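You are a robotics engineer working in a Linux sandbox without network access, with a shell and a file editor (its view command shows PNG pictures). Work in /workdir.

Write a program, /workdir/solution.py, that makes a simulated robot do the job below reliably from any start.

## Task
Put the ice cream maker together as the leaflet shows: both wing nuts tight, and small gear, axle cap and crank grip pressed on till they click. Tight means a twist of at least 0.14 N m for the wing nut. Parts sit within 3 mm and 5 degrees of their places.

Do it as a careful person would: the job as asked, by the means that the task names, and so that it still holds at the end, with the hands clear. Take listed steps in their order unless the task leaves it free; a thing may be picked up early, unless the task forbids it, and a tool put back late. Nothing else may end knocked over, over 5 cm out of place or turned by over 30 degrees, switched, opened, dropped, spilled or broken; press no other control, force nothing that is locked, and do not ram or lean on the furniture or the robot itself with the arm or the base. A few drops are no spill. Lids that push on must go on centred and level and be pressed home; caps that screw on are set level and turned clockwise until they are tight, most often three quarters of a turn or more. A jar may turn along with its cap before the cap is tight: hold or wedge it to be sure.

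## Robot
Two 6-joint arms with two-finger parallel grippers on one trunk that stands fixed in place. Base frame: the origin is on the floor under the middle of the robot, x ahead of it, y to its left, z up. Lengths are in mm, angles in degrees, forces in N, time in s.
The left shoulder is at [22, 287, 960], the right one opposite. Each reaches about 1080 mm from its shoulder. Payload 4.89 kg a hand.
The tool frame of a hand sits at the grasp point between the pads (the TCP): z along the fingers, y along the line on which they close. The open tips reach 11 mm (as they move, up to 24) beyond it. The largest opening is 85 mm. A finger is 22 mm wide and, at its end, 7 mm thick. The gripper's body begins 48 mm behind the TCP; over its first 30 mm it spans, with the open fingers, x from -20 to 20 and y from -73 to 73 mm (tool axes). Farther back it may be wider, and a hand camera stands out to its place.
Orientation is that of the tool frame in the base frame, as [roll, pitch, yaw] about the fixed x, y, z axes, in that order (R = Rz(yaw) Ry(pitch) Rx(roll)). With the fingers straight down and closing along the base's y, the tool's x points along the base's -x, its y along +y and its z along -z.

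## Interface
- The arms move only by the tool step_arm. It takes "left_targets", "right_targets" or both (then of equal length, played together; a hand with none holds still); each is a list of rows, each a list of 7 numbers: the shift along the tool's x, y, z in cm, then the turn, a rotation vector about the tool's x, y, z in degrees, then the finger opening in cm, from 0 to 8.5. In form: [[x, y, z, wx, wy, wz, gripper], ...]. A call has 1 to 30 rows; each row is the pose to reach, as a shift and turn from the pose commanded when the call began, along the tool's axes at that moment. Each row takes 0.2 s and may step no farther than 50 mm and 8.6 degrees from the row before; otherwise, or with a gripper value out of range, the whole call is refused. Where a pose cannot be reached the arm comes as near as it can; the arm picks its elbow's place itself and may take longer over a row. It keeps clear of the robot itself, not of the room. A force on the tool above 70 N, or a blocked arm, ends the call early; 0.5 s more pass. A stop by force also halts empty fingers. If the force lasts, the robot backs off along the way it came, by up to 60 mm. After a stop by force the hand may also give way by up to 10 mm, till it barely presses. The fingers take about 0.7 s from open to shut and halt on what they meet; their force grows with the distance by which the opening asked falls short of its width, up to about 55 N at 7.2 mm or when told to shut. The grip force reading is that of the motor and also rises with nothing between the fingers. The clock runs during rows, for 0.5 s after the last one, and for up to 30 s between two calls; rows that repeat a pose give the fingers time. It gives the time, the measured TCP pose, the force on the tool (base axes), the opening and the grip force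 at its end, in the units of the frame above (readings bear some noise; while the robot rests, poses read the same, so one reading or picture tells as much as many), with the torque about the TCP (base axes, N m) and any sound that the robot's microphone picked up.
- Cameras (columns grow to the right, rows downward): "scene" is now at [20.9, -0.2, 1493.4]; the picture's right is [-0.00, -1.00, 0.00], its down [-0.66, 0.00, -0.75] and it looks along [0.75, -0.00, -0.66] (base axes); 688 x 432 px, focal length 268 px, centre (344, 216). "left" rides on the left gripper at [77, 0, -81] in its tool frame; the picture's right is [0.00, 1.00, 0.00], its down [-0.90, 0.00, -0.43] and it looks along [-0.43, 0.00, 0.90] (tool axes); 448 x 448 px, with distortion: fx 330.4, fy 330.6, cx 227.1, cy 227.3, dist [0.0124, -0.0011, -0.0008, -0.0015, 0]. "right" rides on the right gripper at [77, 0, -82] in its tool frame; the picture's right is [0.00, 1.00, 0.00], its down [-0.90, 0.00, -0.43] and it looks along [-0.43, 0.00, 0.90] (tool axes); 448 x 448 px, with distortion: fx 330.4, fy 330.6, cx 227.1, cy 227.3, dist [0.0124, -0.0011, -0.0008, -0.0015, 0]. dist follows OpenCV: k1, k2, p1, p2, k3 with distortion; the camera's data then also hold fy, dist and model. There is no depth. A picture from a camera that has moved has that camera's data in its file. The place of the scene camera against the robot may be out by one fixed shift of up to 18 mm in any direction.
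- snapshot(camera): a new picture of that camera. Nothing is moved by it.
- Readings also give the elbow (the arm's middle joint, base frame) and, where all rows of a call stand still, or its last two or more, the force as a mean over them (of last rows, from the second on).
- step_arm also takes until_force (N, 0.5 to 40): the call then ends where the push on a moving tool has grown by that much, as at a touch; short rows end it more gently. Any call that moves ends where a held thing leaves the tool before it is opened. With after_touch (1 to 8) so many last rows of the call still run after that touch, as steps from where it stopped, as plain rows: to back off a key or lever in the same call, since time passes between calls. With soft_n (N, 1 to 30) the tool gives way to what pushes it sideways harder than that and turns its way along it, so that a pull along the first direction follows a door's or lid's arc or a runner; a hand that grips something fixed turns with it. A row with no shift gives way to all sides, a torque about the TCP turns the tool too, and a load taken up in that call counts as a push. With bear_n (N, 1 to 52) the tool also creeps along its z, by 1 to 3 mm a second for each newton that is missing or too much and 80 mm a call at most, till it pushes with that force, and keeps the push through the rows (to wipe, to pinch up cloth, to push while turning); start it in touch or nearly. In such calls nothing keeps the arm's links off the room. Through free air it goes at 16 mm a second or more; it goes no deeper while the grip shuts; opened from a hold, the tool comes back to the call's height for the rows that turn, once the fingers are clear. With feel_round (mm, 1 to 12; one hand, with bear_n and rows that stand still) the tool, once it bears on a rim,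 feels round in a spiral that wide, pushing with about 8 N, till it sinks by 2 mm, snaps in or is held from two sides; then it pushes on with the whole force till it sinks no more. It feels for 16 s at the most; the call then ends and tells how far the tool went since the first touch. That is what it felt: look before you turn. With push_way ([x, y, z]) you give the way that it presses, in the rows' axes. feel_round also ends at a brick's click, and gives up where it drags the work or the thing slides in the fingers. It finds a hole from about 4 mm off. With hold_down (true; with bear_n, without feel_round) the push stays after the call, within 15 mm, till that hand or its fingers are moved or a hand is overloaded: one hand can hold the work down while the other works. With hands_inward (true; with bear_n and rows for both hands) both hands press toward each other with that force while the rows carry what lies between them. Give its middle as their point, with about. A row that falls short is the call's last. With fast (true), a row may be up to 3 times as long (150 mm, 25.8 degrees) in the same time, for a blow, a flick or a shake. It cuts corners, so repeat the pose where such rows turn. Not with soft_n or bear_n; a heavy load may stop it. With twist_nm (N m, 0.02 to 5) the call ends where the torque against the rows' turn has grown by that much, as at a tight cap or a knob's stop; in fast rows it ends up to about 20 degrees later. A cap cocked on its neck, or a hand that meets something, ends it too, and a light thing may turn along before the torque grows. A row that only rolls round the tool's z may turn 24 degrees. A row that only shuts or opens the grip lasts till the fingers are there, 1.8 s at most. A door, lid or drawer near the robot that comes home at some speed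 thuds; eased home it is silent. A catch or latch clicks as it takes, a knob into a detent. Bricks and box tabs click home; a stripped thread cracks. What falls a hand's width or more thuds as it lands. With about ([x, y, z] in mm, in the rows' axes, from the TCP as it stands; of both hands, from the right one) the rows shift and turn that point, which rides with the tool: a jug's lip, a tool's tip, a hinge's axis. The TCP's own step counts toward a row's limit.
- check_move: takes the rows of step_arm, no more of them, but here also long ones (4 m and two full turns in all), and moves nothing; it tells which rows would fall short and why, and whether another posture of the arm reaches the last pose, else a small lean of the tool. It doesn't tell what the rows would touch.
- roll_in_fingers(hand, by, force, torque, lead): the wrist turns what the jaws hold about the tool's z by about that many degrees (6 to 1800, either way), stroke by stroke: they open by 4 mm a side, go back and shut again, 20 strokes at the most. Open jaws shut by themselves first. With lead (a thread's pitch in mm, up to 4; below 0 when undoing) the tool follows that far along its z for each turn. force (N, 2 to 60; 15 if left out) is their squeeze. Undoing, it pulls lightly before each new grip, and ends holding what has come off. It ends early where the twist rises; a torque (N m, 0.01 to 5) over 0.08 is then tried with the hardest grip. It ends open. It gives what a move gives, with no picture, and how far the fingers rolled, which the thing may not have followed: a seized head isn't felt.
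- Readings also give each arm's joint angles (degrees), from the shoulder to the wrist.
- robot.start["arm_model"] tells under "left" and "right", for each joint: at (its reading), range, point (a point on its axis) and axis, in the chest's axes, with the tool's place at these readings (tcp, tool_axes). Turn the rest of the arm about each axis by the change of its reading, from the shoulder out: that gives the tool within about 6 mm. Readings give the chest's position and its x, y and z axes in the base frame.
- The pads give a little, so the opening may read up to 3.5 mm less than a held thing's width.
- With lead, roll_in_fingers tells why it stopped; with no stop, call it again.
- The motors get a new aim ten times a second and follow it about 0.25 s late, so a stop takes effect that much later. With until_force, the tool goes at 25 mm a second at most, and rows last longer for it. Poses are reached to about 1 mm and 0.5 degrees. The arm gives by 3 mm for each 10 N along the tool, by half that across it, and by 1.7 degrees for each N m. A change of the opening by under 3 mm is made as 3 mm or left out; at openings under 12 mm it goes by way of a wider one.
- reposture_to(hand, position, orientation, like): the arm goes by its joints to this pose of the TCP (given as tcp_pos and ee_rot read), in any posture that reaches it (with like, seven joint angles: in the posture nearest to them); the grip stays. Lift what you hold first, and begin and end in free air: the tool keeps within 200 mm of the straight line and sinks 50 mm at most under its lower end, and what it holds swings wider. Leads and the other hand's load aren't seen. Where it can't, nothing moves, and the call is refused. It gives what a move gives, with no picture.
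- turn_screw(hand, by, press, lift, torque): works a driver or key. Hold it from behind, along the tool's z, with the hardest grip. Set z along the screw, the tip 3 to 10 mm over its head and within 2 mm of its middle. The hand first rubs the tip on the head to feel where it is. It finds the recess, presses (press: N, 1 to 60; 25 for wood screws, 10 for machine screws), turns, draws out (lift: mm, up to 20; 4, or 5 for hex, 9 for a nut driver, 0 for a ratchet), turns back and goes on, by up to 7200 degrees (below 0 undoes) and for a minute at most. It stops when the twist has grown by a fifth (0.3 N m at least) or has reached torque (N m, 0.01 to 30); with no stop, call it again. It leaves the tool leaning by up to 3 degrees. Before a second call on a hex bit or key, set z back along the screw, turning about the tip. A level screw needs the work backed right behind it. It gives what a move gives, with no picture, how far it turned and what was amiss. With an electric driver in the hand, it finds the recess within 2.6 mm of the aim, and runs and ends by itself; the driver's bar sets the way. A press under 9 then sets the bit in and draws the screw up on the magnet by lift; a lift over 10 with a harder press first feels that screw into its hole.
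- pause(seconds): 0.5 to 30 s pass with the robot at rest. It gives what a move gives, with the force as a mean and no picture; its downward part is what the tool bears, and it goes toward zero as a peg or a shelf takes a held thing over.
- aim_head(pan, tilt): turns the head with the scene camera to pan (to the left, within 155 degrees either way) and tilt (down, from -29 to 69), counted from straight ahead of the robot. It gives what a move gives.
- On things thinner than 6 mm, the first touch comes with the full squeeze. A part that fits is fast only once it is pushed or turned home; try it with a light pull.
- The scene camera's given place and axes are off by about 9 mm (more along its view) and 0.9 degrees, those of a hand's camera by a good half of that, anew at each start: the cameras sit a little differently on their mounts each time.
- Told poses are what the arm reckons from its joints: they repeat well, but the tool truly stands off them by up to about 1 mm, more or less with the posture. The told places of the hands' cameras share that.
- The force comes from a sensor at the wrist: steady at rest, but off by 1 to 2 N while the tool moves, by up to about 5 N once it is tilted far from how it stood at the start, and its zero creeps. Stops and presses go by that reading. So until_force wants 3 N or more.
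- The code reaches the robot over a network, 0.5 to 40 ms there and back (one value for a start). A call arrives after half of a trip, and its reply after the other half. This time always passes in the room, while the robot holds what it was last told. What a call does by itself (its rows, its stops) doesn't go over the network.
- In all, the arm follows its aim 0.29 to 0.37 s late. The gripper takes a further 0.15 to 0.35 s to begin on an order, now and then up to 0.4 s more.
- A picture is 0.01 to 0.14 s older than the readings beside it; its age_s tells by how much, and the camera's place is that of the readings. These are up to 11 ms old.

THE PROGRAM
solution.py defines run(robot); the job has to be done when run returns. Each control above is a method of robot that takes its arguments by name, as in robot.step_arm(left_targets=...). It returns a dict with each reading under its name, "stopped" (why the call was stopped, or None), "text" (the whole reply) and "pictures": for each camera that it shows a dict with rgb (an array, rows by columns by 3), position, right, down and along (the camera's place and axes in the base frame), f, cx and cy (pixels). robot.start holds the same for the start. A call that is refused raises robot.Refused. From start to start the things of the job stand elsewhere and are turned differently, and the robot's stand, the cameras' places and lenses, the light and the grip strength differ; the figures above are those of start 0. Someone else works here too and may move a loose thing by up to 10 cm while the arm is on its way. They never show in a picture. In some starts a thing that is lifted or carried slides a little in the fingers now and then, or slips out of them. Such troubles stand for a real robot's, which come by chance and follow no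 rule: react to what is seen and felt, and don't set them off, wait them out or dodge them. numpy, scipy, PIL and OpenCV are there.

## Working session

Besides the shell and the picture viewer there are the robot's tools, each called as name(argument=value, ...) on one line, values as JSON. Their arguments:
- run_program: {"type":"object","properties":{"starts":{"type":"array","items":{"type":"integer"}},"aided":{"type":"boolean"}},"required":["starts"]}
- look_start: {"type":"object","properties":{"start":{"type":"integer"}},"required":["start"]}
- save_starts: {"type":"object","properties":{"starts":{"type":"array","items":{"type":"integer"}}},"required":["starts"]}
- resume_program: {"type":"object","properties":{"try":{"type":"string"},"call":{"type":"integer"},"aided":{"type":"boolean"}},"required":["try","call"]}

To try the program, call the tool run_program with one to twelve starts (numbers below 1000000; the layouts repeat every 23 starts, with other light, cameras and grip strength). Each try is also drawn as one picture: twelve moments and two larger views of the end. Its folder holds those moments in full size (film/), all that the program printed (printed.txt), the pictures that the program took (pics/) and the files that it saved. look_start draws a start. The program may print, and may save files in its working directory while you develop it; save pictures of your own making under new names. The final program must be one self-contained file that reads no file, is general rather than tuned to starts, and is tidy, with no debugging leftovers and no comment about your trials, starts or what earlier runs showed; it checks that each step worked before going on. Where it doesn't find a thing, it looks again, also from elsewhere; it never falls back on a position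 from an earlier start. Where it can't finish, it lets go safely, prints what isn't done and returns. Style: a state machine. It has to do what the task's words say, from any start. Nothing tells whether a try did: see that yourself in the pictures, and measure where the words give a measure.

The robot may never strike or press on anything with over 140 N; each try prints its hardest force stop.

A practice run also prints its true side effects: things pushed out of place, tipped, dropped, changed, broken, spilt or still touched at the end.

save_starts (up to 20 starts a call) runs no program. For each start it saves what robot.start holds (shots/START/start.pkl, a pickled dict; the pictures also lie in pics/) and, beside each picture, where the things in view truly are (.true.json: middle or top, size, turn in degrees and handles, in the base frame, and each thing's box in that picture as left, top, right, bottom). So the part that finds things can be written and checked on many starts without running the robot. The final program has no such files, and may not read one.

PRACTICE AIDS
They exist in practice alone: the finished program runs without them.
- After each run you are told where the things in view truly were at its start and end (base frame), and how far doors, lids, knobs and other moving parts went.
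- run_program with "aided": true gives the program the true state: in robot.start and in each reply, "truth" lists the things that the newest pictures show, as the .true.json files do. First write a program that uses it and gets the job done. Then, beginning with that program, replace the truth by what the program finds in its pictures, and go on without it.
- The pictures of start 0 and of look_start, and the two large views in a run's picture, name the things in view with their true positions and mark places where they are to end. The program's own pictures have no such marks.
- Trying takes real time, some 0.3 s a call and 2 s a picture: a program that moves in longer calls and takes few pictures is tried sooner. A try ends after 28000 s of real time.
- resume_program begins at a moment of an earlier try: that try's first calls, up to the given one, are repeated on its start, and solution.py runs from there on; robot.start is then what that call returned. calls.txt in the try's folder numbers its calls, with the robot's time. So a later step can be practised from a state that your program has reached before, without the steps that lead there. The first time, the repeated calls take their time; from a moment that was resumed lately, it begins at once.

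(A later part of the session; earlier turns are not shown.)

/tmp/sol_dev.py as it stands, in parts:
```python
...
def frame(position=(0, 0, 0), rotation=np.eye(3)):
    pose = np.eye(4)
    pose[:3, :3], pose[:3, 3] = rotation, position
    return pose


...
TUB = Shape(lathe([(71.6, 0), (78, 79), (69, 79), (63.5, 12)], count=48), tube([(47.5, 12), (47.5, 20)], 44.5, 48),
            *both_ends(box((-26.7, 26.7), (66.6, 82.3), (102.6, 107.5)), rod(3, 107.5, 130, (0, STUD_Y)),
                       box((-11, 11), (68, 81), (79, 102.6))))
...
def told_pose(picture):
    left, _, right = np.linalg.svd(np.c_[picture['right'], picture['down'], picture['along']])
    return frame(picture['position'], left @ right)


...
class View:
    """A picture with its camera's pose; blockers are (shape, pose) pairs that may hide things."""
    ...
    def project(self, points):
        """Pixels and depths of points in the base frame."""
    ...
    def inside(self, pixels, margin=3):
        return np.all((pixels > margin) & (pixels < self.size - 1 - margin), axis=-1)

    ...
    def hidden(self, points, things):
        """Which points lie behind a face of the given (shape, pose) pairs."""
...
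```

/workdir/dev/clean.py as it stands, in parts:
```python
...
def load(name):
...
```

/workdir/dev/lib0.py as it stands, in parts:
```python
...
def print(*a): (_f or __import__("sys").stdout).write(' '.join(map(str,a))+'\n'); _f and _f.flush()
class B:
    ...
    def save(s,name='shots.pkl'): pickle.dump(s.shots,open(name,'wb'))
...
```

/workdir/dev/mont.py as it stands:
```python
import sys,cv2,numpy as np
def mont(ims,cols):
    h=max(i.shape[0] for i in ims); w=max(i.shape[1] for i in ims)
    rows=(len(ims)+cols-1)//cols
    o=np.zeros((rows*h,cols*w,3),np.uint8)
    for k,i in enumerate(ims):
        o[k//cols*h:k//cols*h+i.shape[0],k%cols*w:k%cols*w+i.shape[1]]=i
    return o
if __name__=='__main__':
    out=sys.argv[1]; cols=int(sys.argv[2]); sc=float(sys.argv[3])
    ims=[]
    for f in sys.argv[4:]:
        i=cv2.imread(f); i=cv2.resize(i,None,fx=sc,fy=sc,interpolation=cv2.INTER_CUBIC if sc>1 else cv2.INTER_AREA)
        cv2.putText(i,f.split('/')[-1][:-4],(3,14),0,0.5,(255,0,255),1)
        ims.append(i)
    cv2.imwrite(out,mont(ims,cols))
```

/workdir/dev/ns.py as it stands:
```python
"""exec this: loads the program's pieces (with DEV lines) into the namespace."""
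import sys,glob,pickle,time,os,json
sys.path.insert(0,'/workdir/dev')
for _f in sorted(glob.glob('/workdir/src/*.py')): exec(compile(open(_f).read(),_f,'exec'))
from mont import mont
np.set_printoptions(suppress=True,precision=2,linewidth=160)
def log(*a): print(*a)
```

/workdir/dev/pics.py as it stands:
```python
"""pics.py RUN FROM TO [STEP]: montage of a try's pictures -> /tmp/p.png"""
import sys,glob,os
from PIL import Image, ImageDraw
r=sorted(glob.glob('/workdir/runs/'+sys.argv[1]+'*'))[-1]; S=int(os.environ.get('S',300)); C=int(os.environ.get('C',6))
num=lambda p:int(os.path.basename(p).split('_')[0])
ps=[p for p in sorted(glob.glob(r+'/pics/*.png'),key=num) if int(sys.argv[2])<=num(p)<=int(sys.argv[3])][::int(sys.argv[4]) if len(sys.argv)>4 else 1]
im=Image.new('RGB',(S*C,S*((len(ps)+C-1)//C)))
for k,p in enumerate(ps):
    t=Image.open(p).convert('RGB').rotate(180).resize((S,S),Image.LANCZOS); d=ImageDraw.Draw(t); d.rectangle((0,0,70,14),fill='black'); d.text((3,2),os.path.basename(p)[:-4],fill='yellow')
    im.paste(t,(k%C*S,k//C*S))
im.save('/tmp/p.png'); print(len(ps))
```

```bash
cd /workdir && ls runs/044_start291/pics/*.png | wc -l && tail -5 runs/044_start291/calls.txt | cut -c1-200; ls runs/044_start291/pics/*.png | sed 's/.*\///' | sort -n | tail -150 | tr '\n' ' '; ls runs/044_start291/film
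```

```text
283
915 2110.3 s step_arm
916 2110.3 s snapshot
917 2112.7 s step_arm
918 2112.8 s snapshot
919 2143.8 s step_arm
649_left.png 651_left.png 654_left.png 656_left.png 658_left.png 660_left.png 662_left.png 664_left.png 666_left.png 669_right.png 671_right.png 673_right.png 675_right.png 677_right.png 679_right.png 681_right.png 685_left.png 687_left.png 689_left.png 692_left.png 694_left.png 696_left.png 699_left.png 701_left.png 703_left.png 705_left.png 707_left.png 709_left.png 711_left.png 714_left.png 716_left.png 718_left.png 721_right.png 723_right.png 725_right.png 727_right.png 729_right.png 731_right.png 733_right.png 736_left.png 738_left.png 740_left.png 743_left.png 745_left.png 747_left.png 749_left.png 751_left.png 753_left.png 755_left.png 758_right.png 760_right.png 762_right.png 764_right.png 766_right.png 768_right.png 770_right.png 773_left.png 775_left.png 777_left.png 781_left.png 783_left.png 785_left.png 787_left.png 790_left.png 793_left.png 795_left.png 797_left.png 799_left.png 801_left.png 803_left.png 805_left.png 807_left.png 811_right.png 813_right.png 815_right.png 817_right.png 819_right.png 821_right.png 823_right.png 826_left.png 829_left.png 832_left.png 834_left.png 836_left.png 838_left.png 840_left.png 842_left.png 844_left.png 846_left.png 850_right.png 852_right.png 854_right.png 856_right.png 858_right.png 860_right.png 862_right.png 865_left.png 868_left.png 871_left.png 873_left.png 875_left.png 877_left.png 879_left.png 881_left.png 884_left.png 886_left.png 889_right.png 891_right.png 893_right.png 895_right.png 897_right.png 899_right.png 901_right.png 904_left.png 907_left.png 910_left.png 912_left.png 914_left.png 916_left.png 918_left.png 920_left.png 922_left.png 924_left.png 926_left.png 929_left.png 931_left.png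 934_right.png 936_right.png 938_right.png 940_right.png 942_right.png 944_right.png 946_right.png 949_left.png 951_left.png 953_left.png 955_left.png 957_left.png 959_left.png 961_left.png 963_left.png 965_left.png 967_left.png 970_right.png 972_right.png 974_right.png 976_right.png 978_right.png 980_right.png 982_right.png 00_0s.png
01_83s.png
02_139s.png
03_201s.png
04_313s.png
05_489s.png
06_763s.png
07_997s.png
08_1233s.png
09_1463s.png
10_1815s.png
11_2144s.png
```

View /workdir/runs/044_start291/film.png

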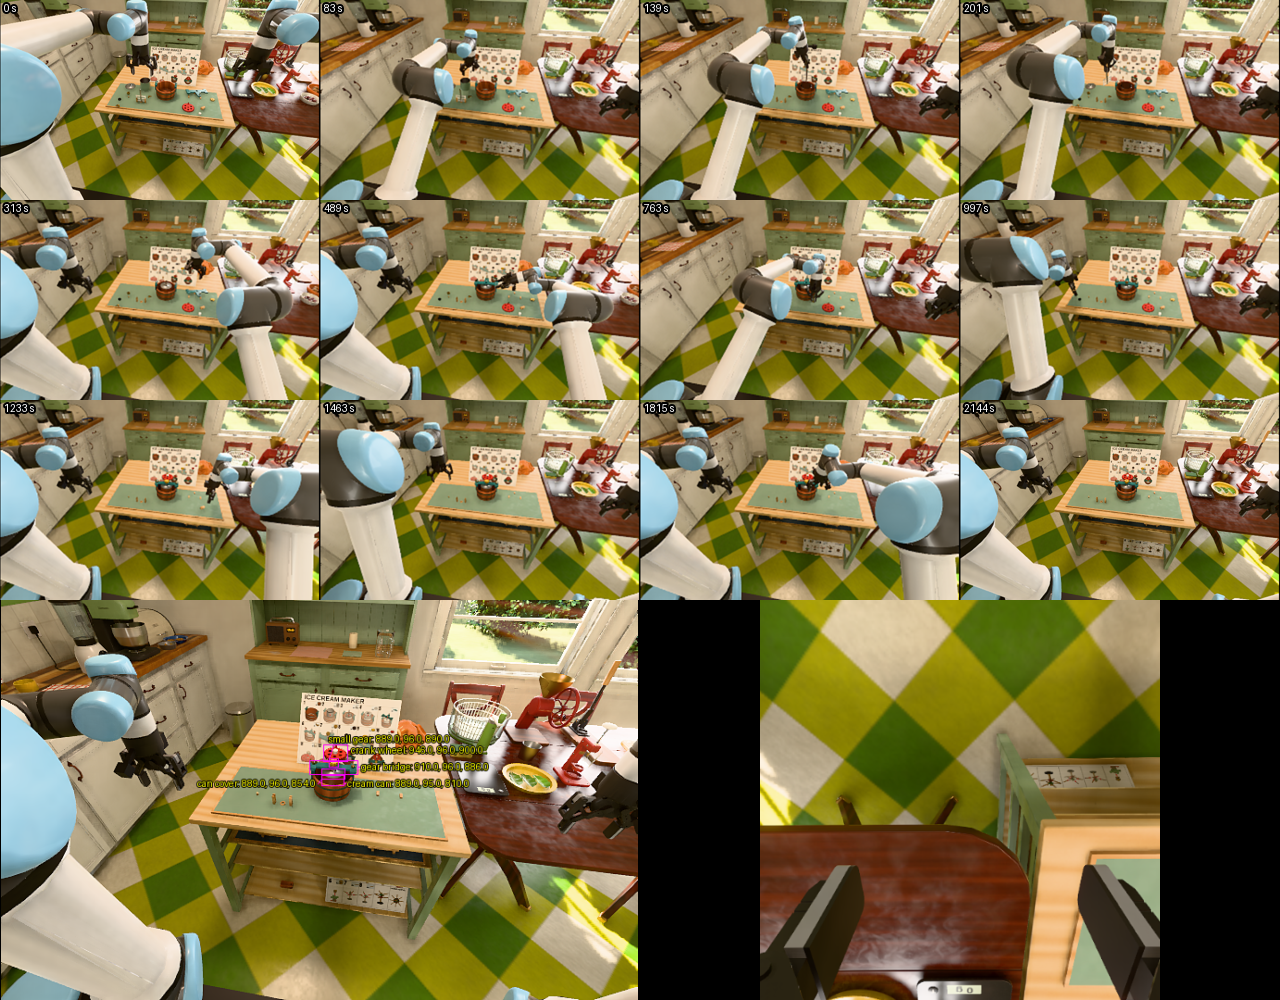

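```bash
cd /workdir && awk '$2>1190 && $2<1400' runs/044_start291/calls.txt | tr '\n' ';' | cut -c1-2500; ls runs/044_start291/pics/*.png | sed 's/.*\///' | sort -n | sed -n '100,135p' | tr '\n' ' '
```

```text
539 1190.1 s step_arm;540 1191.6 s step_arm;541 1193.5 s step_arm;542 1198.6 s step_arm;543 1198.6 s snapshot;544 1201.6 s step_arm;545 1201.6 s snapshot;546 1203.6 s step_arm;547 1204.7 s step_arm;548 1207.1 s step_arm;549 1208.2 s step_arm;550 1209.3 s step_arm;551 1210.4 s step_arm;552 1211.5 s step_arm;553 1213.1 s step_arm;554 1214.8 s step_arm;555 1214.8 s snapshot;556 1217.8 s step_arm;557 1217.8 s snapshot;558 1222.5 s step_arm;559 1225.6 s step_arm;560 1225.7 s snapshot;561 1229.0 s step_arm;562 1229.0 s snapshot;563 1233.4 s step_arm;564 1235.3 s step_arm;565 1235.3 s snapshot;566 1240.6 s step_arm;567 1245.3 s step_arm;568 1245.3 s snapshot;569 1248.9 s step_arm;570 1250.6 s step_arm;571 1252.1 s step_arm;572 1255.4 s step_arm;573 1257.1 s step_arm;574 1259.6 s step_arm;575 1264.0 s step_arm;576 1265.7 s step_arm;577 1265.7 s snapshot;578 1268.3 s step_arm;579 1268.3 s snapshot;580 1271.3 s step_arm;581 1271.3 s snapshot;582 1278.3 s step_arm;583 1282.8 s step_arm;584 1282.8 s snapshot;585 1285.8 s step_arm;586 1285.8 s snapshot;587 1288.2 s step_arm;588 1288.2 s snapshot;589 1303.7 s step_arm;590 1308.4 s step_arm;591 1308.4 s snapshot;592 1311.5 s step_arm;593 1311.5 s snapshot;594 1314.5 s step_arm;595 1314.5 s snapshot;596 1323.6 s step_arm;597 1326.9 s step_arm;598 1326.9 s snapshot;599 1329.3 s step_arm;600 1329.3 s snapshot;601 1331.9 s step_arm;602 1331.9 s snapshot;603 1333.9 s step_arm;604 1333.9 s snapshot;605 1336.3 s step_arm;606 1336.3 s snapshot;607 1339.9 s step_arm;608 1339.9 s snapshot;609 1342.3 s step_arm;610 1342.3 s snapshot;611 1344.9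 s step_arm;612 1349.3 s step_arm;613 1349.3 s snapshot;614 1351.7 s step_arm;615 1351.7 s snapshot;616 1354.3 s step_arm;617 1354.3 s snapshot;618 1356.3 s step_arm;619 1356.3 s snapshot;620 1358.7 s step_arm;621 1358.7 s snapshot;622 1362.3 s step_arm;623 1362.4 s snapshot;624 1364.8 s step_arm;625 1364.8 s snapshot;626 1388.3 s step_arm;627 1392.9 s step_arm;628 1392.9 s snapshot;629 1395.9 s step_arm;630 1395.9 s snapshot;631 1398.9 s step_arm;632 1398.9 s snapshot;
516_right.png 519_right.png 521_right.png 526_right.png 532_right.png 534_right.png 547_right.png 549_right.png 551_right.png 554_right.png 558_left.png 564_left.png 572_left.png 574_left.png 577_right.png 579_right.png 582_right.png 586_left.png 592_left.png 597_left.png 599_left.png 609_left.png 611_left.png 614_right.png 616_right.png 620_right.png 623_left.png 632_left.png 634_left.png 636_left.png 639_left.png 641_left.png 643_left.png 647_left.png 649_left.png 651_left.png 
```

```bash
cd /workdir && S=380 C=4 python3 dev/pics.py 044_start291 620 651
```

```text
11
```

View /tmp/p.png

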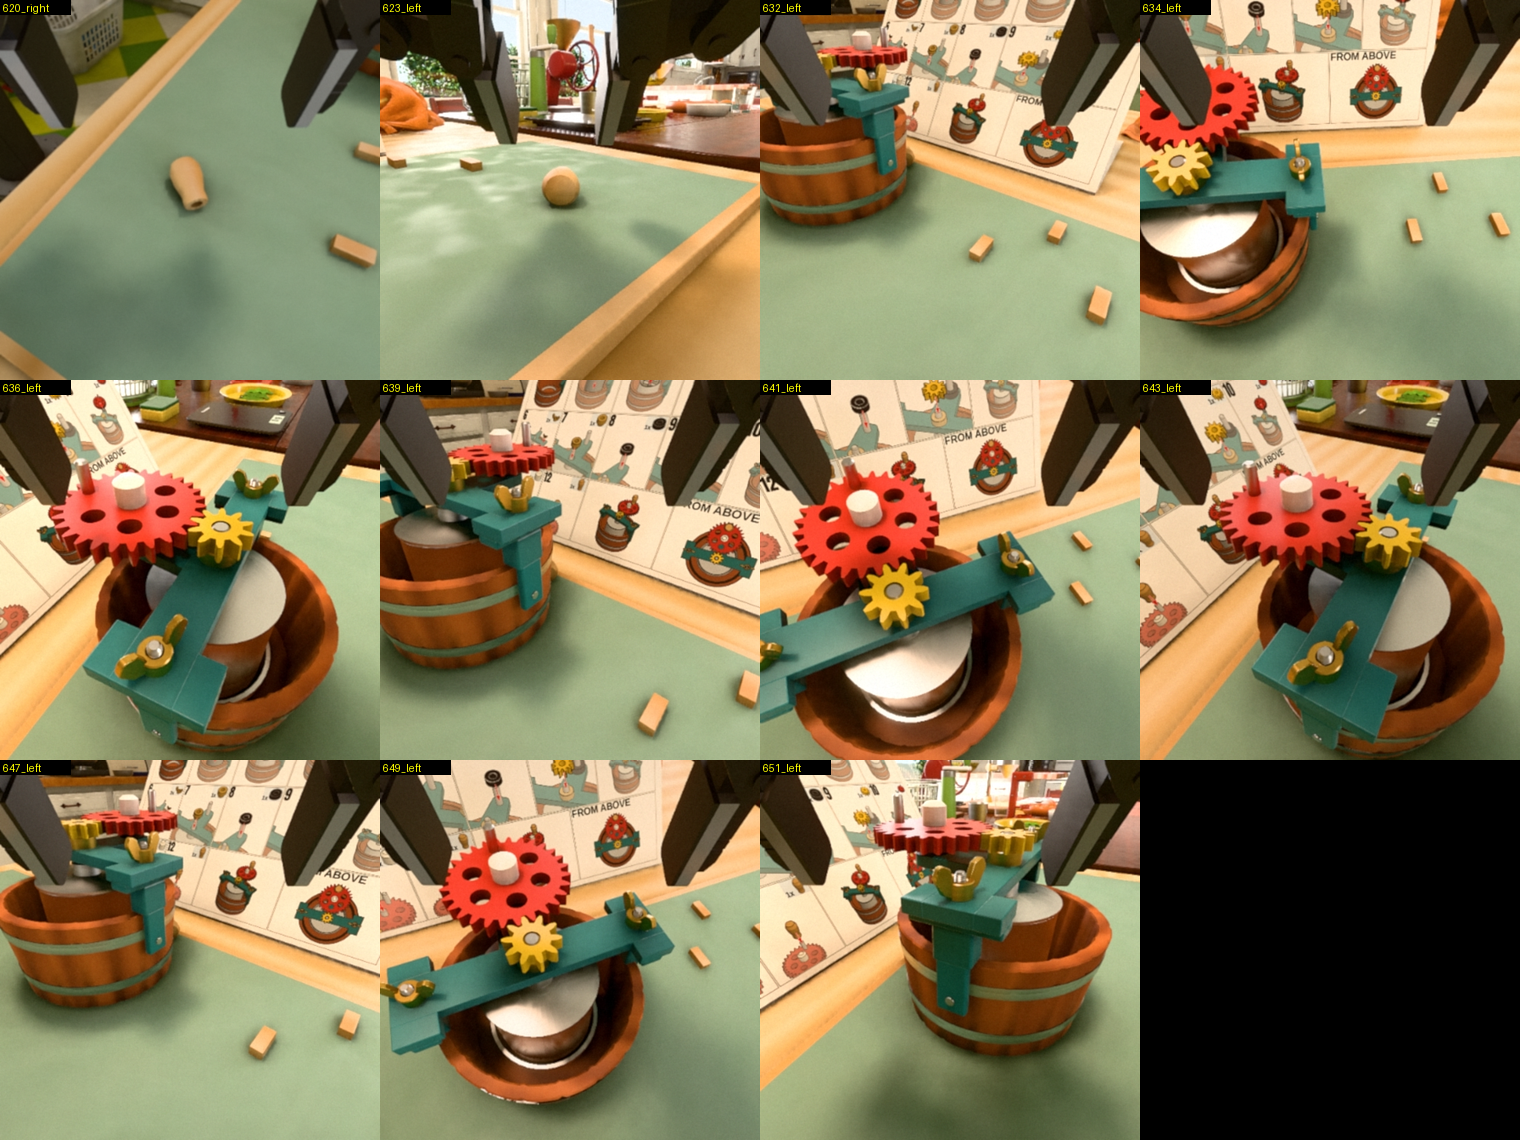

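```bash
cd /workdir && python3 - <<'E'
from PIL import Image
import glob,os,json,numpy as np
r='runs/044_start291/pics/'
# views showing spot behind the tub
exec(open('dev/ns.py').read())
spot=np.array([990,70,760.])
out=[]
for f in sorted(glob.glob(r+'*.png'),key=lambda p:int(os.path.basename(p).split('_')[0])):
    n=int(os.path.basename(f).split('_')[0])
    if n<630 or 'scene' in f: continue
    pic=dict(json.load(open(f[:-4]+'.json')),rgb=cv2.imread(f)[...,::-1])
    v=View(pic,told_pose(pic))
    px,d=v.project(spot)
    tub=frame((889,96,759))
    if v.inside(px,10) and not v.hidden(spot[None]+[0,0,8],[(TUB,tub)])[0]:
        out.append((d,n,f,px))
out.sort()
print(len(out))
im=Image.new('RGB',(1500,600))
for k,(d,n,f,px) in enumerate(out[:60:6]):
    t=Image.open(f).convert('RGB').crop((px[0]-75,px[1]-75,px[0]+75,px[1]+75)).rotate(180).resize((300,300),Image.LANCZOS)
    im.paste(t,(k%5*300,k//5*300)); print(n,round(float(d)))
im.save('/tmp/p.png')
E
```

```text
41
689 316
953 327
692 332
647 360
972 399
760 414
976 471
```

View /tmp/p.png

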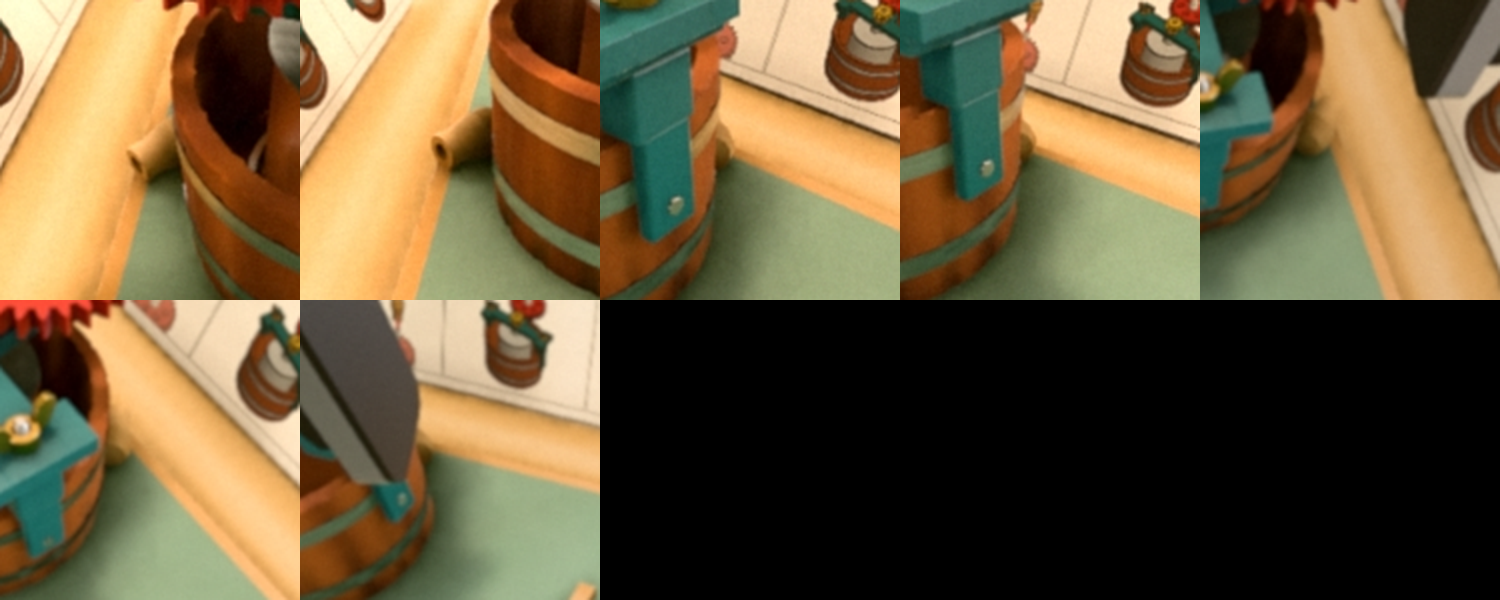

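```bash
cd /workdir; cat dev/t_slide.py; ls runs/044_start293/pics/*.png | sed 's/.*\///' | sort -n | sed -n '18,50p' | tr '\n' ' '; S=380 C=4 python3 dev/pics.py 044_start293 95 135
```

```text
"""t_slide.py GLOB...: agreement of held parts against a vertical offset from the true height -> /tmp/slide.pkl"""
exec(open('/workdir/dev/ns.py').read())
import re
def shp(v,f): return Shape((v.astype(float),f.astype(int)))
OUT=[]; DS=[15,12,9,6,3,0,-3,-6,-9,-12,-15]
for g in sys.argv[2:]:
  for run in sorted(glob.glob('/workdir/runs/%s'%g)):
    if not os.path.exists(run+'/notes.pkl'): continue
    N=pickle.load(open(run+'/notes.pkl','rb')); L=open(run+'/log.txt').read().splitlines()
    PIC=dict(zip([int(l.split()[0]) for l in open(run+'/calls.txt') if 'snapshot' in l],sorted([f for f in glob.glob(run+'/pics/*.png') if '/000_' not in f],key=lambda f:int(os.path.basename(f).split('_')[0]))))
    for i,l in enumerate(L[:-1]):
        if l.startswith('held') and L[i+1].startswith('    truth'):
            _,tag,views,items=N[int(l.split('#')[-1])]; pose=items[0][2]
            ts=[(n,np.array(eval(c)),eval(z),float(t)) for n,c,t,z in re.findall(r'([a-z ]+) (\[[^]]*\]) yaw \S+ tilt (\S+) z (\[[^]]*\])',L[i+1][10:]) if 'tub' not in n]
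            if not ts: continue
            n,c,z,t=min(ts,key=lambda t:np.linalg.norm(t[1]-pose[:3,3])); name=n.split()[-1]
            if t>4 or abs(pose[2,3]-z[0])>30: continue
            if pose[2,3]-z[0]>3: pose=shifted(pose,UP*(z[0]+.5-pose[2,3]))
            (num,cam,tool,hand),=views; f=PIC[num[0]][:-4]; pic=dict(json.load(open(f+'.json')),rgb=cv2.imread(f+'.png')[...,::-1])
            view=View(pic,cam,tool,[(shp(v,f_),p) for v,f_,p in hand[:1]]); shape=KINDS[name].shape
            jaws,pinch=tool[:3,1],apply(tool,(0,0,18)); across=unit(np.cross(jaws,apply(pose,shape.middle)-view.eye)); away=np.cross(across,jaws)
            row=[]
            for d in DS:
                old=shifted(pose,UP*d)
                p=fit(shape,old,[view],(0.5,0.3,0.02,0.4,0.6,0.6),count=240,axes=np.c_[across,jaws,away],pivot=apply(inverse(old),pinch))
                row.append(agreement(shape,p,[view]))
            OUT.append((name,run[-12:],l.split('#')[-1],abs(across[2]),row))
pickle.dump(OUT,open(sys.argv[1],'wb'))
040_left.png 043_left.png 048_right.png 057_right.png 060_right.png 066_right.png 068_right.png 072_left.png 074_left.png 078_right.png 088_right.png 090_right.png 098_right.png 110_right.png 141_left.png 143_left.png 145_left.png 147_left.png 150_left.png 152_left.png 154_left.png 156_left.png 158_left.png 162_right.png 164_right.png 166_right.png 168_right.png 170_right.png 172_right.png 175_right.png 178_left.png 180_left.png 183_left.png 2
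```

View /tmp/p.png

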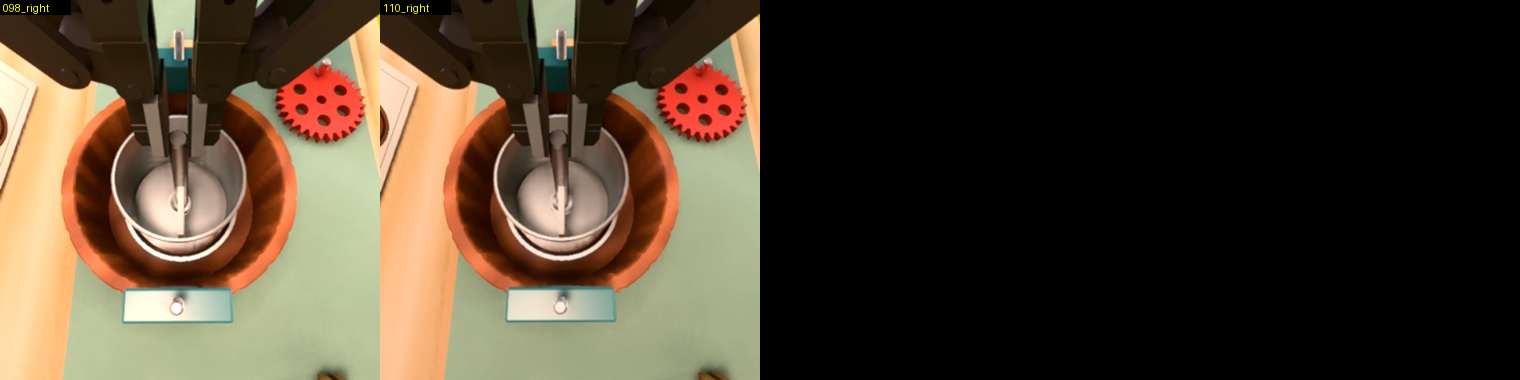

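```bash
cd /workdir && S=380 C=4 python3 dev/pics.py 044_start293 141 165; awk '$1>95 && $1<135' runs/044_start293/calls.txt | tr '\n' ';'
```

```text
11
96 198.4 s step_arm;97 199.7 s step_arm;98 201.5 s step_arm;99 202.9 s step_arm;100 204.7 s step_arm;101 206.0 s step_arm;102 207.7 s step_arm;103 208.9 s step_arm;104 210.6 s step_arm;105 213.1 s step_arm;106 214.8 s step_arm;107 219.1 s step_arm;108 222.7 s step_arm;109 225.2 s step_arm;110 227.2 s step_arm;111 229.1 s step_arm;112 230.6 s step_arm;113 232.0 s step_arm;114 233.9 s step_arm;115 238.3 s step_arm;116 241.5 s step_arm;117 241.5 s snapshot;118 244.8 s step_arm;119 244.8 s snapshot;120 248.1 s step_arm;121 248.1 s snapshot;122 250.5 s step_arm;123 250.5 s snapshot;124 253.0 s step_arm;125 253.0 s snapshot;126 255.0 s step_arm;127 255.0 s snapshot;128 257.4 s step_arm;129 257.4 s snapshot;130 260.9 s step_arm;131 260.9 s snapshot;132 263.3 s step_arm;133 263.3 s snapshot;134 265.9 s step_arm;
```

View /tmp/p.png

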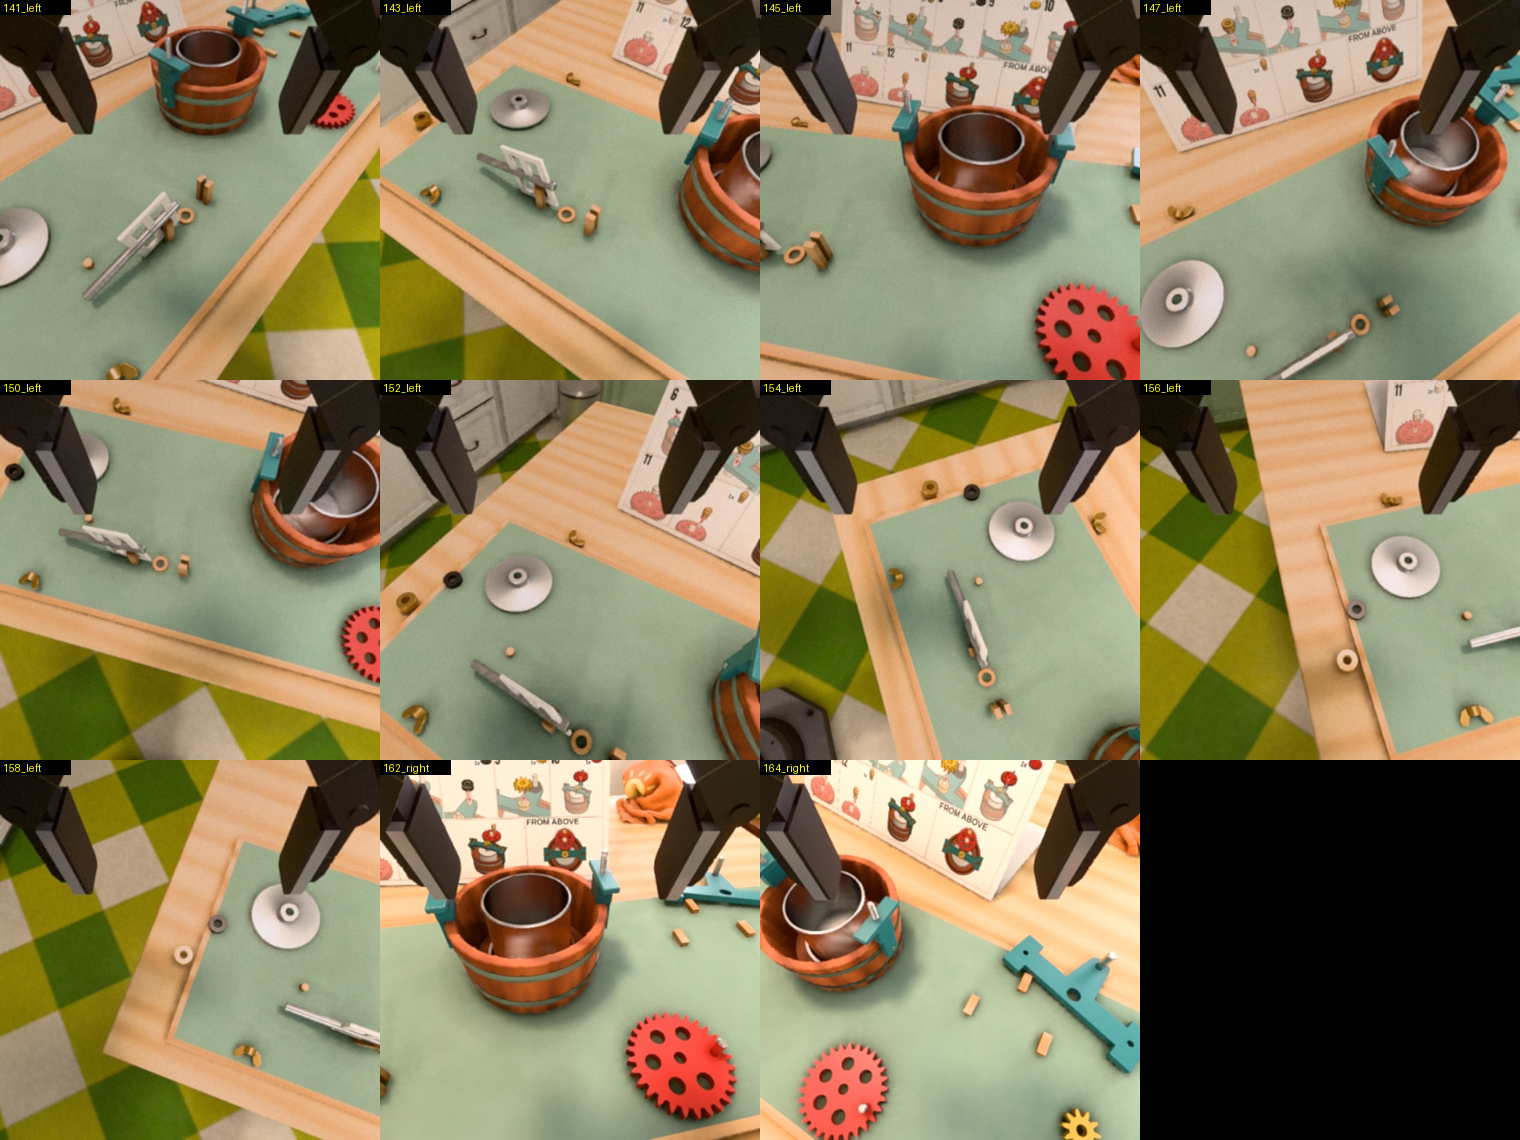

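```bash
cd /workdir && cat src/10_geometry.py | sed -n 1,75p; ls /tmp/slide*.pkl; cat dev/98_stress.py; cat dev/x2.py; cat dev/exp.py; cat dev/dry.py | head -70
```

```text
# ---------------------------------------------------------------- geometry

UP = np.array([0.0, 0.0, 1.0])


def unit(v):
    v = np.asarray(v, float)
    return v / np.maximum(np.linalg.norm(v, axis=-1, keepdims=True), 1e-12)


def dot(a, b):
    return np.sum(a * b, axis=-1)


def turn(axis, degrees):
    """Rotation matrix about an axis."""
    return Rotation.from_rotvec(unit(axis) * degrees, degrees=True).as_matrix()


def rotvec(matrix):
    return Rotation.from_matrix(matrix).as_rotvec(degrees=True)


def angle_between(a, b):
    return np.degrees(np.arccos(np.clip(unit(a) @ unit(b), -1, 1)))


def swing(a, b):
    """The shortest rotation that takes direction a to direction b."""
    axis = np.cross(a, b)
    if np.linalg.norm(axis) < 1e-9:
        axis = np.cross(a, (0.3, 0.5, 0.8))
    return turn(axis, angle_between(a, b))


def heading(v):
    return np.degrees(np.arctan2(v[1], v[0]))


def wrap(degrees, period=360.0):
    return (degrees + period / 2) % period - period / 2


def frame(position=(0, 0, 0), rotation=np.eye(3)):
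    pose = np.eye(4)
    pose[:3, :3], pose[:3, 3] = rotation, position
    return pose


def inverse(pose):
    return frame(-pose[:3, :3].T @ pose[:3, 3], pose[:3, :3].T)


def apply(pose, points):
    return np.asarray(points, float) @ pose[:3, :3].T + pose[:3, 3]


def shifted(pose, shift):
    return frame(pose[:3, 3] + shift, pose[:3, :3])


def turned(pose, rotation, about):
    return frame(about + rotation @ (pose[:3, 3] - about), rotation @ pose[:3, :3])


def upright(pose):
    return frame(pose[:3, 3], turn(UP, heading(pose[:3, 0])))


def tilt_of(pose):
    return angle_between(pose[:3, 2], UP)


def circle(radius, count=24):
    a = np.arange(count) * 2 * np.pi / count
MOST_SETBACKS = 9  #DEV
_go, _rng = Crew.go, []  #DEV
def go(self, arm, goal, opening):  #DEV
    if not _rng: _rng.append(np.random.default_rng(int(abs(self.scene.board[:2, 3]).sum() * 1000)))  #DEV
    load = [t for t in self.scene.things if t.held is not None]  #DEV
    if load and gap(arm.aim, goal)[0] > 60 and _rng[0].random() < 0.33:  #DEV
        way = sum(self.route(arm, goal, arm.width), []) + [goal]; k = _rng[0].integers(1, len(way) + 1)  #DEV
        arm.follow(way[:k]); arm.grip(arm.width + 12); arm.grip(0); log('INJECT', load[0].kind.name, k, len(way), (arm.pose @ load[0].held - self.scene.tub.pose)[:3, 3])  #DEV
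        raise Trouble('test drop')  #DEV
    _go(self, arm, goal, opening)  #DEV
Crew.go = go  #DEV
MOST_SETBACKS = 8
del STEPS[1:]
_go, _rng, _n = Crew.go, [], [0]
def go(self, arm, goal, opening):
    if not _rng: _rng.append(np.random.default_rng(int(abs(self.scene.board[:2, 3]).sum() * 1000)))
    load = [t for t in self.scene.things if t.held is not None]
    if load and gap(arm.aim, goal)[0] > 60 and (_n[0] == 0 or _n[0] == 1 and tilt_of(arm.pose @ load[0].held) < 20 and not LAIN):
        _n[0] += 1
        way = sum(self.route(arm, goal, arm.width), []) + [goal]
        ds = [np.hypot(*(w @ load[0].held - self.scene.tub.pose)[:2, 3]) for w in way]
        ks = [k + 1 for k, (d, w) in enumerate(zip(ds, way)) if d > 55 and (w @ load[0].held)[2, 3] > 800] or [1]
        k = _rng[0].choice(ks)
        arm.follow(way[:k])
        a = _rng[0].uniform(0, 6.28)
        arm.move(turned(arm.aim, turn((np.cos(a), np.sin(a), 0), 22), arm.aim[:3, 3]))
        arm.grip(arm.width + 30); arm.grip(0); log('INJECT', load[0].kind.name, k, len(way), (arm.pose @ load[0].held - self.scene.tub.pose)[:3, 3])
        raise Trouble('test drop')
    _go(self, arm, goal, opening)
Crew.go = go
LAIN = []
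_plan = Assembly.plan
def plan(self):
    if tilt_of(self.thing.pose) > 45: LAIN.append(1)
    return _plan(self)
Assembly.plan = plan
"""exp.py FILE: solution.py = src (without dev tail) + an experiment"""
import sys,glob
src=''.join(open(f).read()+'\n\n' for f in sorted(glob.glob('/workdir/src/*.py')))
open('/workdir/solution.py','w').write(src+open(sys.argv[1]).read())
"""dry.py layout...: runs the state machine with blind stubs for vision and a trivial contact model."""
exec(open('/workdir/dev/ns.py').read()); exec(open('/workdir/dev/data.py').read())
from mock import Mock
def log(*a): LOG.append(' '.join(str(x) for x in a))
def note(*a): pass
def truth(t): pass
def track(shape,pose,*a,**k): return .7,pose
def fit(shape,pose,*a,**k): return pose
def agreement(*a): return .6
def sort_colours(*a): return {1:1}
def settle_on(kind,pose,*a): return .8,pose
def match(kind,spot,*a): return .9,JOB.thing.pose
class M(Mock):
    def step_arm(s,**kw):
        h='left' if 'left_targets' in kw else 'right'; rows=kw[h+'_targets']; s.st['text']=''; s.st['stopped']=None
        for k in ('left','right'): s.st[k+'_ft_torque']=[0,0,0]
        if 'twist_nm' in kw:
            s.k=s.__dict__.get('k',0)+1
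            if s.k%13==0: kw[h+'_targets']=rows[:4]; s.st['stopped']='twist'
        if len(rows)==2 and abs(rows[-1][5]-3.5)<1e-6: s.st[h+'_ft_torque']=[0,0,.3]
        if sys._getframe(3).f_code.co_name=='bear': s.st['text']='heard: snap'
        r=Mock.step_arm(s,**kw)
        if rows[-1][6]==0 and JOB.thing.step is None: r[h+'_width']=s.st[h+'_width']=JOB.hop.width
        if abs(rows[-1][6]-4.84)<1e-6: r[h+"_width"]=s.st[h+"_width"]=52
        return r
for i in map(int,sys.argv[1:]):
    LOG.clear(); m=M(i); JOB=Assembly(m); board,poses=pickle.load(open(RUNS[i]+'/scene.pkl','rb'))
    def find_table():
        JOB.scene=JOB.crew.scene=Scene(board)
        for t,p in zip(JOB.scene.things,poses): t.pose=p
        JOB.scene.tub.pose=frame(poses[0][:3,3],turn(UP,wrap(heading(poses[0][:3,0]),180)))
        return JOB.choose
    JOB.find_table=find_table; t0=time.time()
    try: JOB.run()
    finally: open('/tmp/dry%d.txt'%i,'w').write('\n'.join(LOG))
    print(i,'time',m.st['time'],'calls',m.n,'cpu',round(time.time()-t0),'hops',sum(JOB.hops.values()),[l for l in LOG if l.startswith('!!')],flush=True)ls: cannot access '/tmp/slide*.pkl': No such file or directory
```

```bash
cd /workdir && grep -c "cut short" runs/0[2-4]*/printed.txt | grep -v ":0"; cat runs/02[7-9]*/printed.txt runs/03[1268]*/printed.txt runs/037*/printed.txt runs/044*/printed.txt | grep Setback | sort | uniq -c | sort -rn | head -60
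```

```text
runs/025_start115/printed.txt:1
runs/025_start117/printed.txt:1
runs/025_start118/printed.txt:1
runs/025_start120/printed.txt:1
runs/025_start124/printed.txt:1
runs/025_start126/printed.txt:1
runs/025_start129/printed.txt:1
runs/025_start130/printed.txt:1
runs/026_start150/printed.txt:1
runs/026_start154/printed.txt:1
runs/026_start155/printed.txt:1
runs/027_start139/printed.txt:1
runs/027_start154/printed.txt:1
runs/027_start155/printed.txt:1
runs/027_start164/printed.txt:1
runs/027_start168/printed.txt:1
runs/028_start139/printed.txt:1
runs/028_start154/printed.txt:1
runs/028_start164/printed.txt:1
runs/028_start173/printed.txt:1
runs/028_start175/printed.txt:1
runs/028_start176/printed.txt:1
runs/031_start200/printed.txt:1
runs/031_start203/printed.txt:1
runs/031_start209/printed.txt:18
runs/031_start213/printed.txt:1
runs/037_start279/printed.txt:1
runs/044_start289/printed.txt:1
runs/044_start291/printed.txt:1
runs/044_start293/printed.txt:1
runs/044_start296/printed.txt:16
     33 Setback (right wing nut): the move was cut short
     17 Setback (dasher): something is missing
     13 Setback (gear bridge): the part is not in the hand
     12 Setback (wheel spacer): no grasp suits the part
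     12 Setback (cream can): the part is not in the hand
     11 Setback (right wing nut): the part is not in the hand
     11 Setback (right wing nut): something is missing
     11 Setback (can cover): the part is not in the hand
      7 Setback (left wing nut): the fingers met something
      7 Setback (crank wheel): the part has slipped out of the hand
      7 Setback (crank grip): something is missing
      6 Setback (left wing nut): the part is not in the hand
      6 Setback (gear bridge): the part is not where it was
      5 Setback (wheel spacer): the part has slipped out of the hand
      5 Setback (left wing nut): the move was cut short
      4 Setback (right wing nut): the part has slipped out of the hand
      4 Setback (gear bridge): the part is out of place
      4 Setback (gear bridge): the fingers met something
      4 Setback (dasher): the part has slipped out of the hand
      4 Setback (dasher): the part finds no way in
      4 Setback (can cover): the part has slipped out of the hand
      3 Setback (right wing nut): the part is not where it was
      3 Setback (dasher): the part is not where it was
      3 Setback (dasher): the move was cut short
      3 Setback (dasher): no grasp suits the part
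      3 Setback (cream can): the part has slipped out of the hand
      3 Setback (crank grip): the part has slipped out of the hand
      3 Setback (crank grip): no grasp suits the part
      2 Setback (right wing nut): the part has moved
      2 Setback (left wing nut): the part has slipped out of the hand
      2 Setback (gear bridge): the part has slipped out of the hand
      2 Setback (gear bridge): the part has moved
      2 Setback (gear bridge): something is missing
      2 Setback (flanged bush): the part is not where it was
      2 Setback (flanged bush): the part is not in the hand
      2 Setback (crank grip): the part is not where it was
      2 Setback (can cover): the part is caught
      2 Setback (can cover): the part finds no way in
      2 Setback (axle cap): the part is not in the hand
      1 Setback (wheel spacer): the part is out of place
      1 Setback (small gear): the part has slipped out of the hand
      1 Setback (right wing nut): this grasp does not suit the machine
      1 Setback (right wing nut): there is no clear way
      1 Setback (left wing nut): the part sits badly in the hand
      1 Setback (left wing nut): the part is not where it was
      1 Setback (left wing nut): the part has moved
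      1 Setback (gear bridge): the part is not in the machine
      1 Setback (flanged bush): the part is caught
      1 Setback (flanged bush): the part has slipped out of the hand
      1 Setback (flanged bush): the part has moved
      1 Setback (dasher): the part is caught
      1 Setback (cream can): the part is not where it was
      1 Setback (cream can): the part finds no way in
      1 Setback (cream can): the fingers met something
      1 Setback (cream can): something is missing
      1 Setback (crank wheel): this grasp does not suit the machine
      1 Setback (crank wheel): the part is not where it was
      1 Setback (crank wheel): the part is caught
      1 Setback (crank wheel): the part has moved
      1 Setback (crank grip): the fingers met something
```

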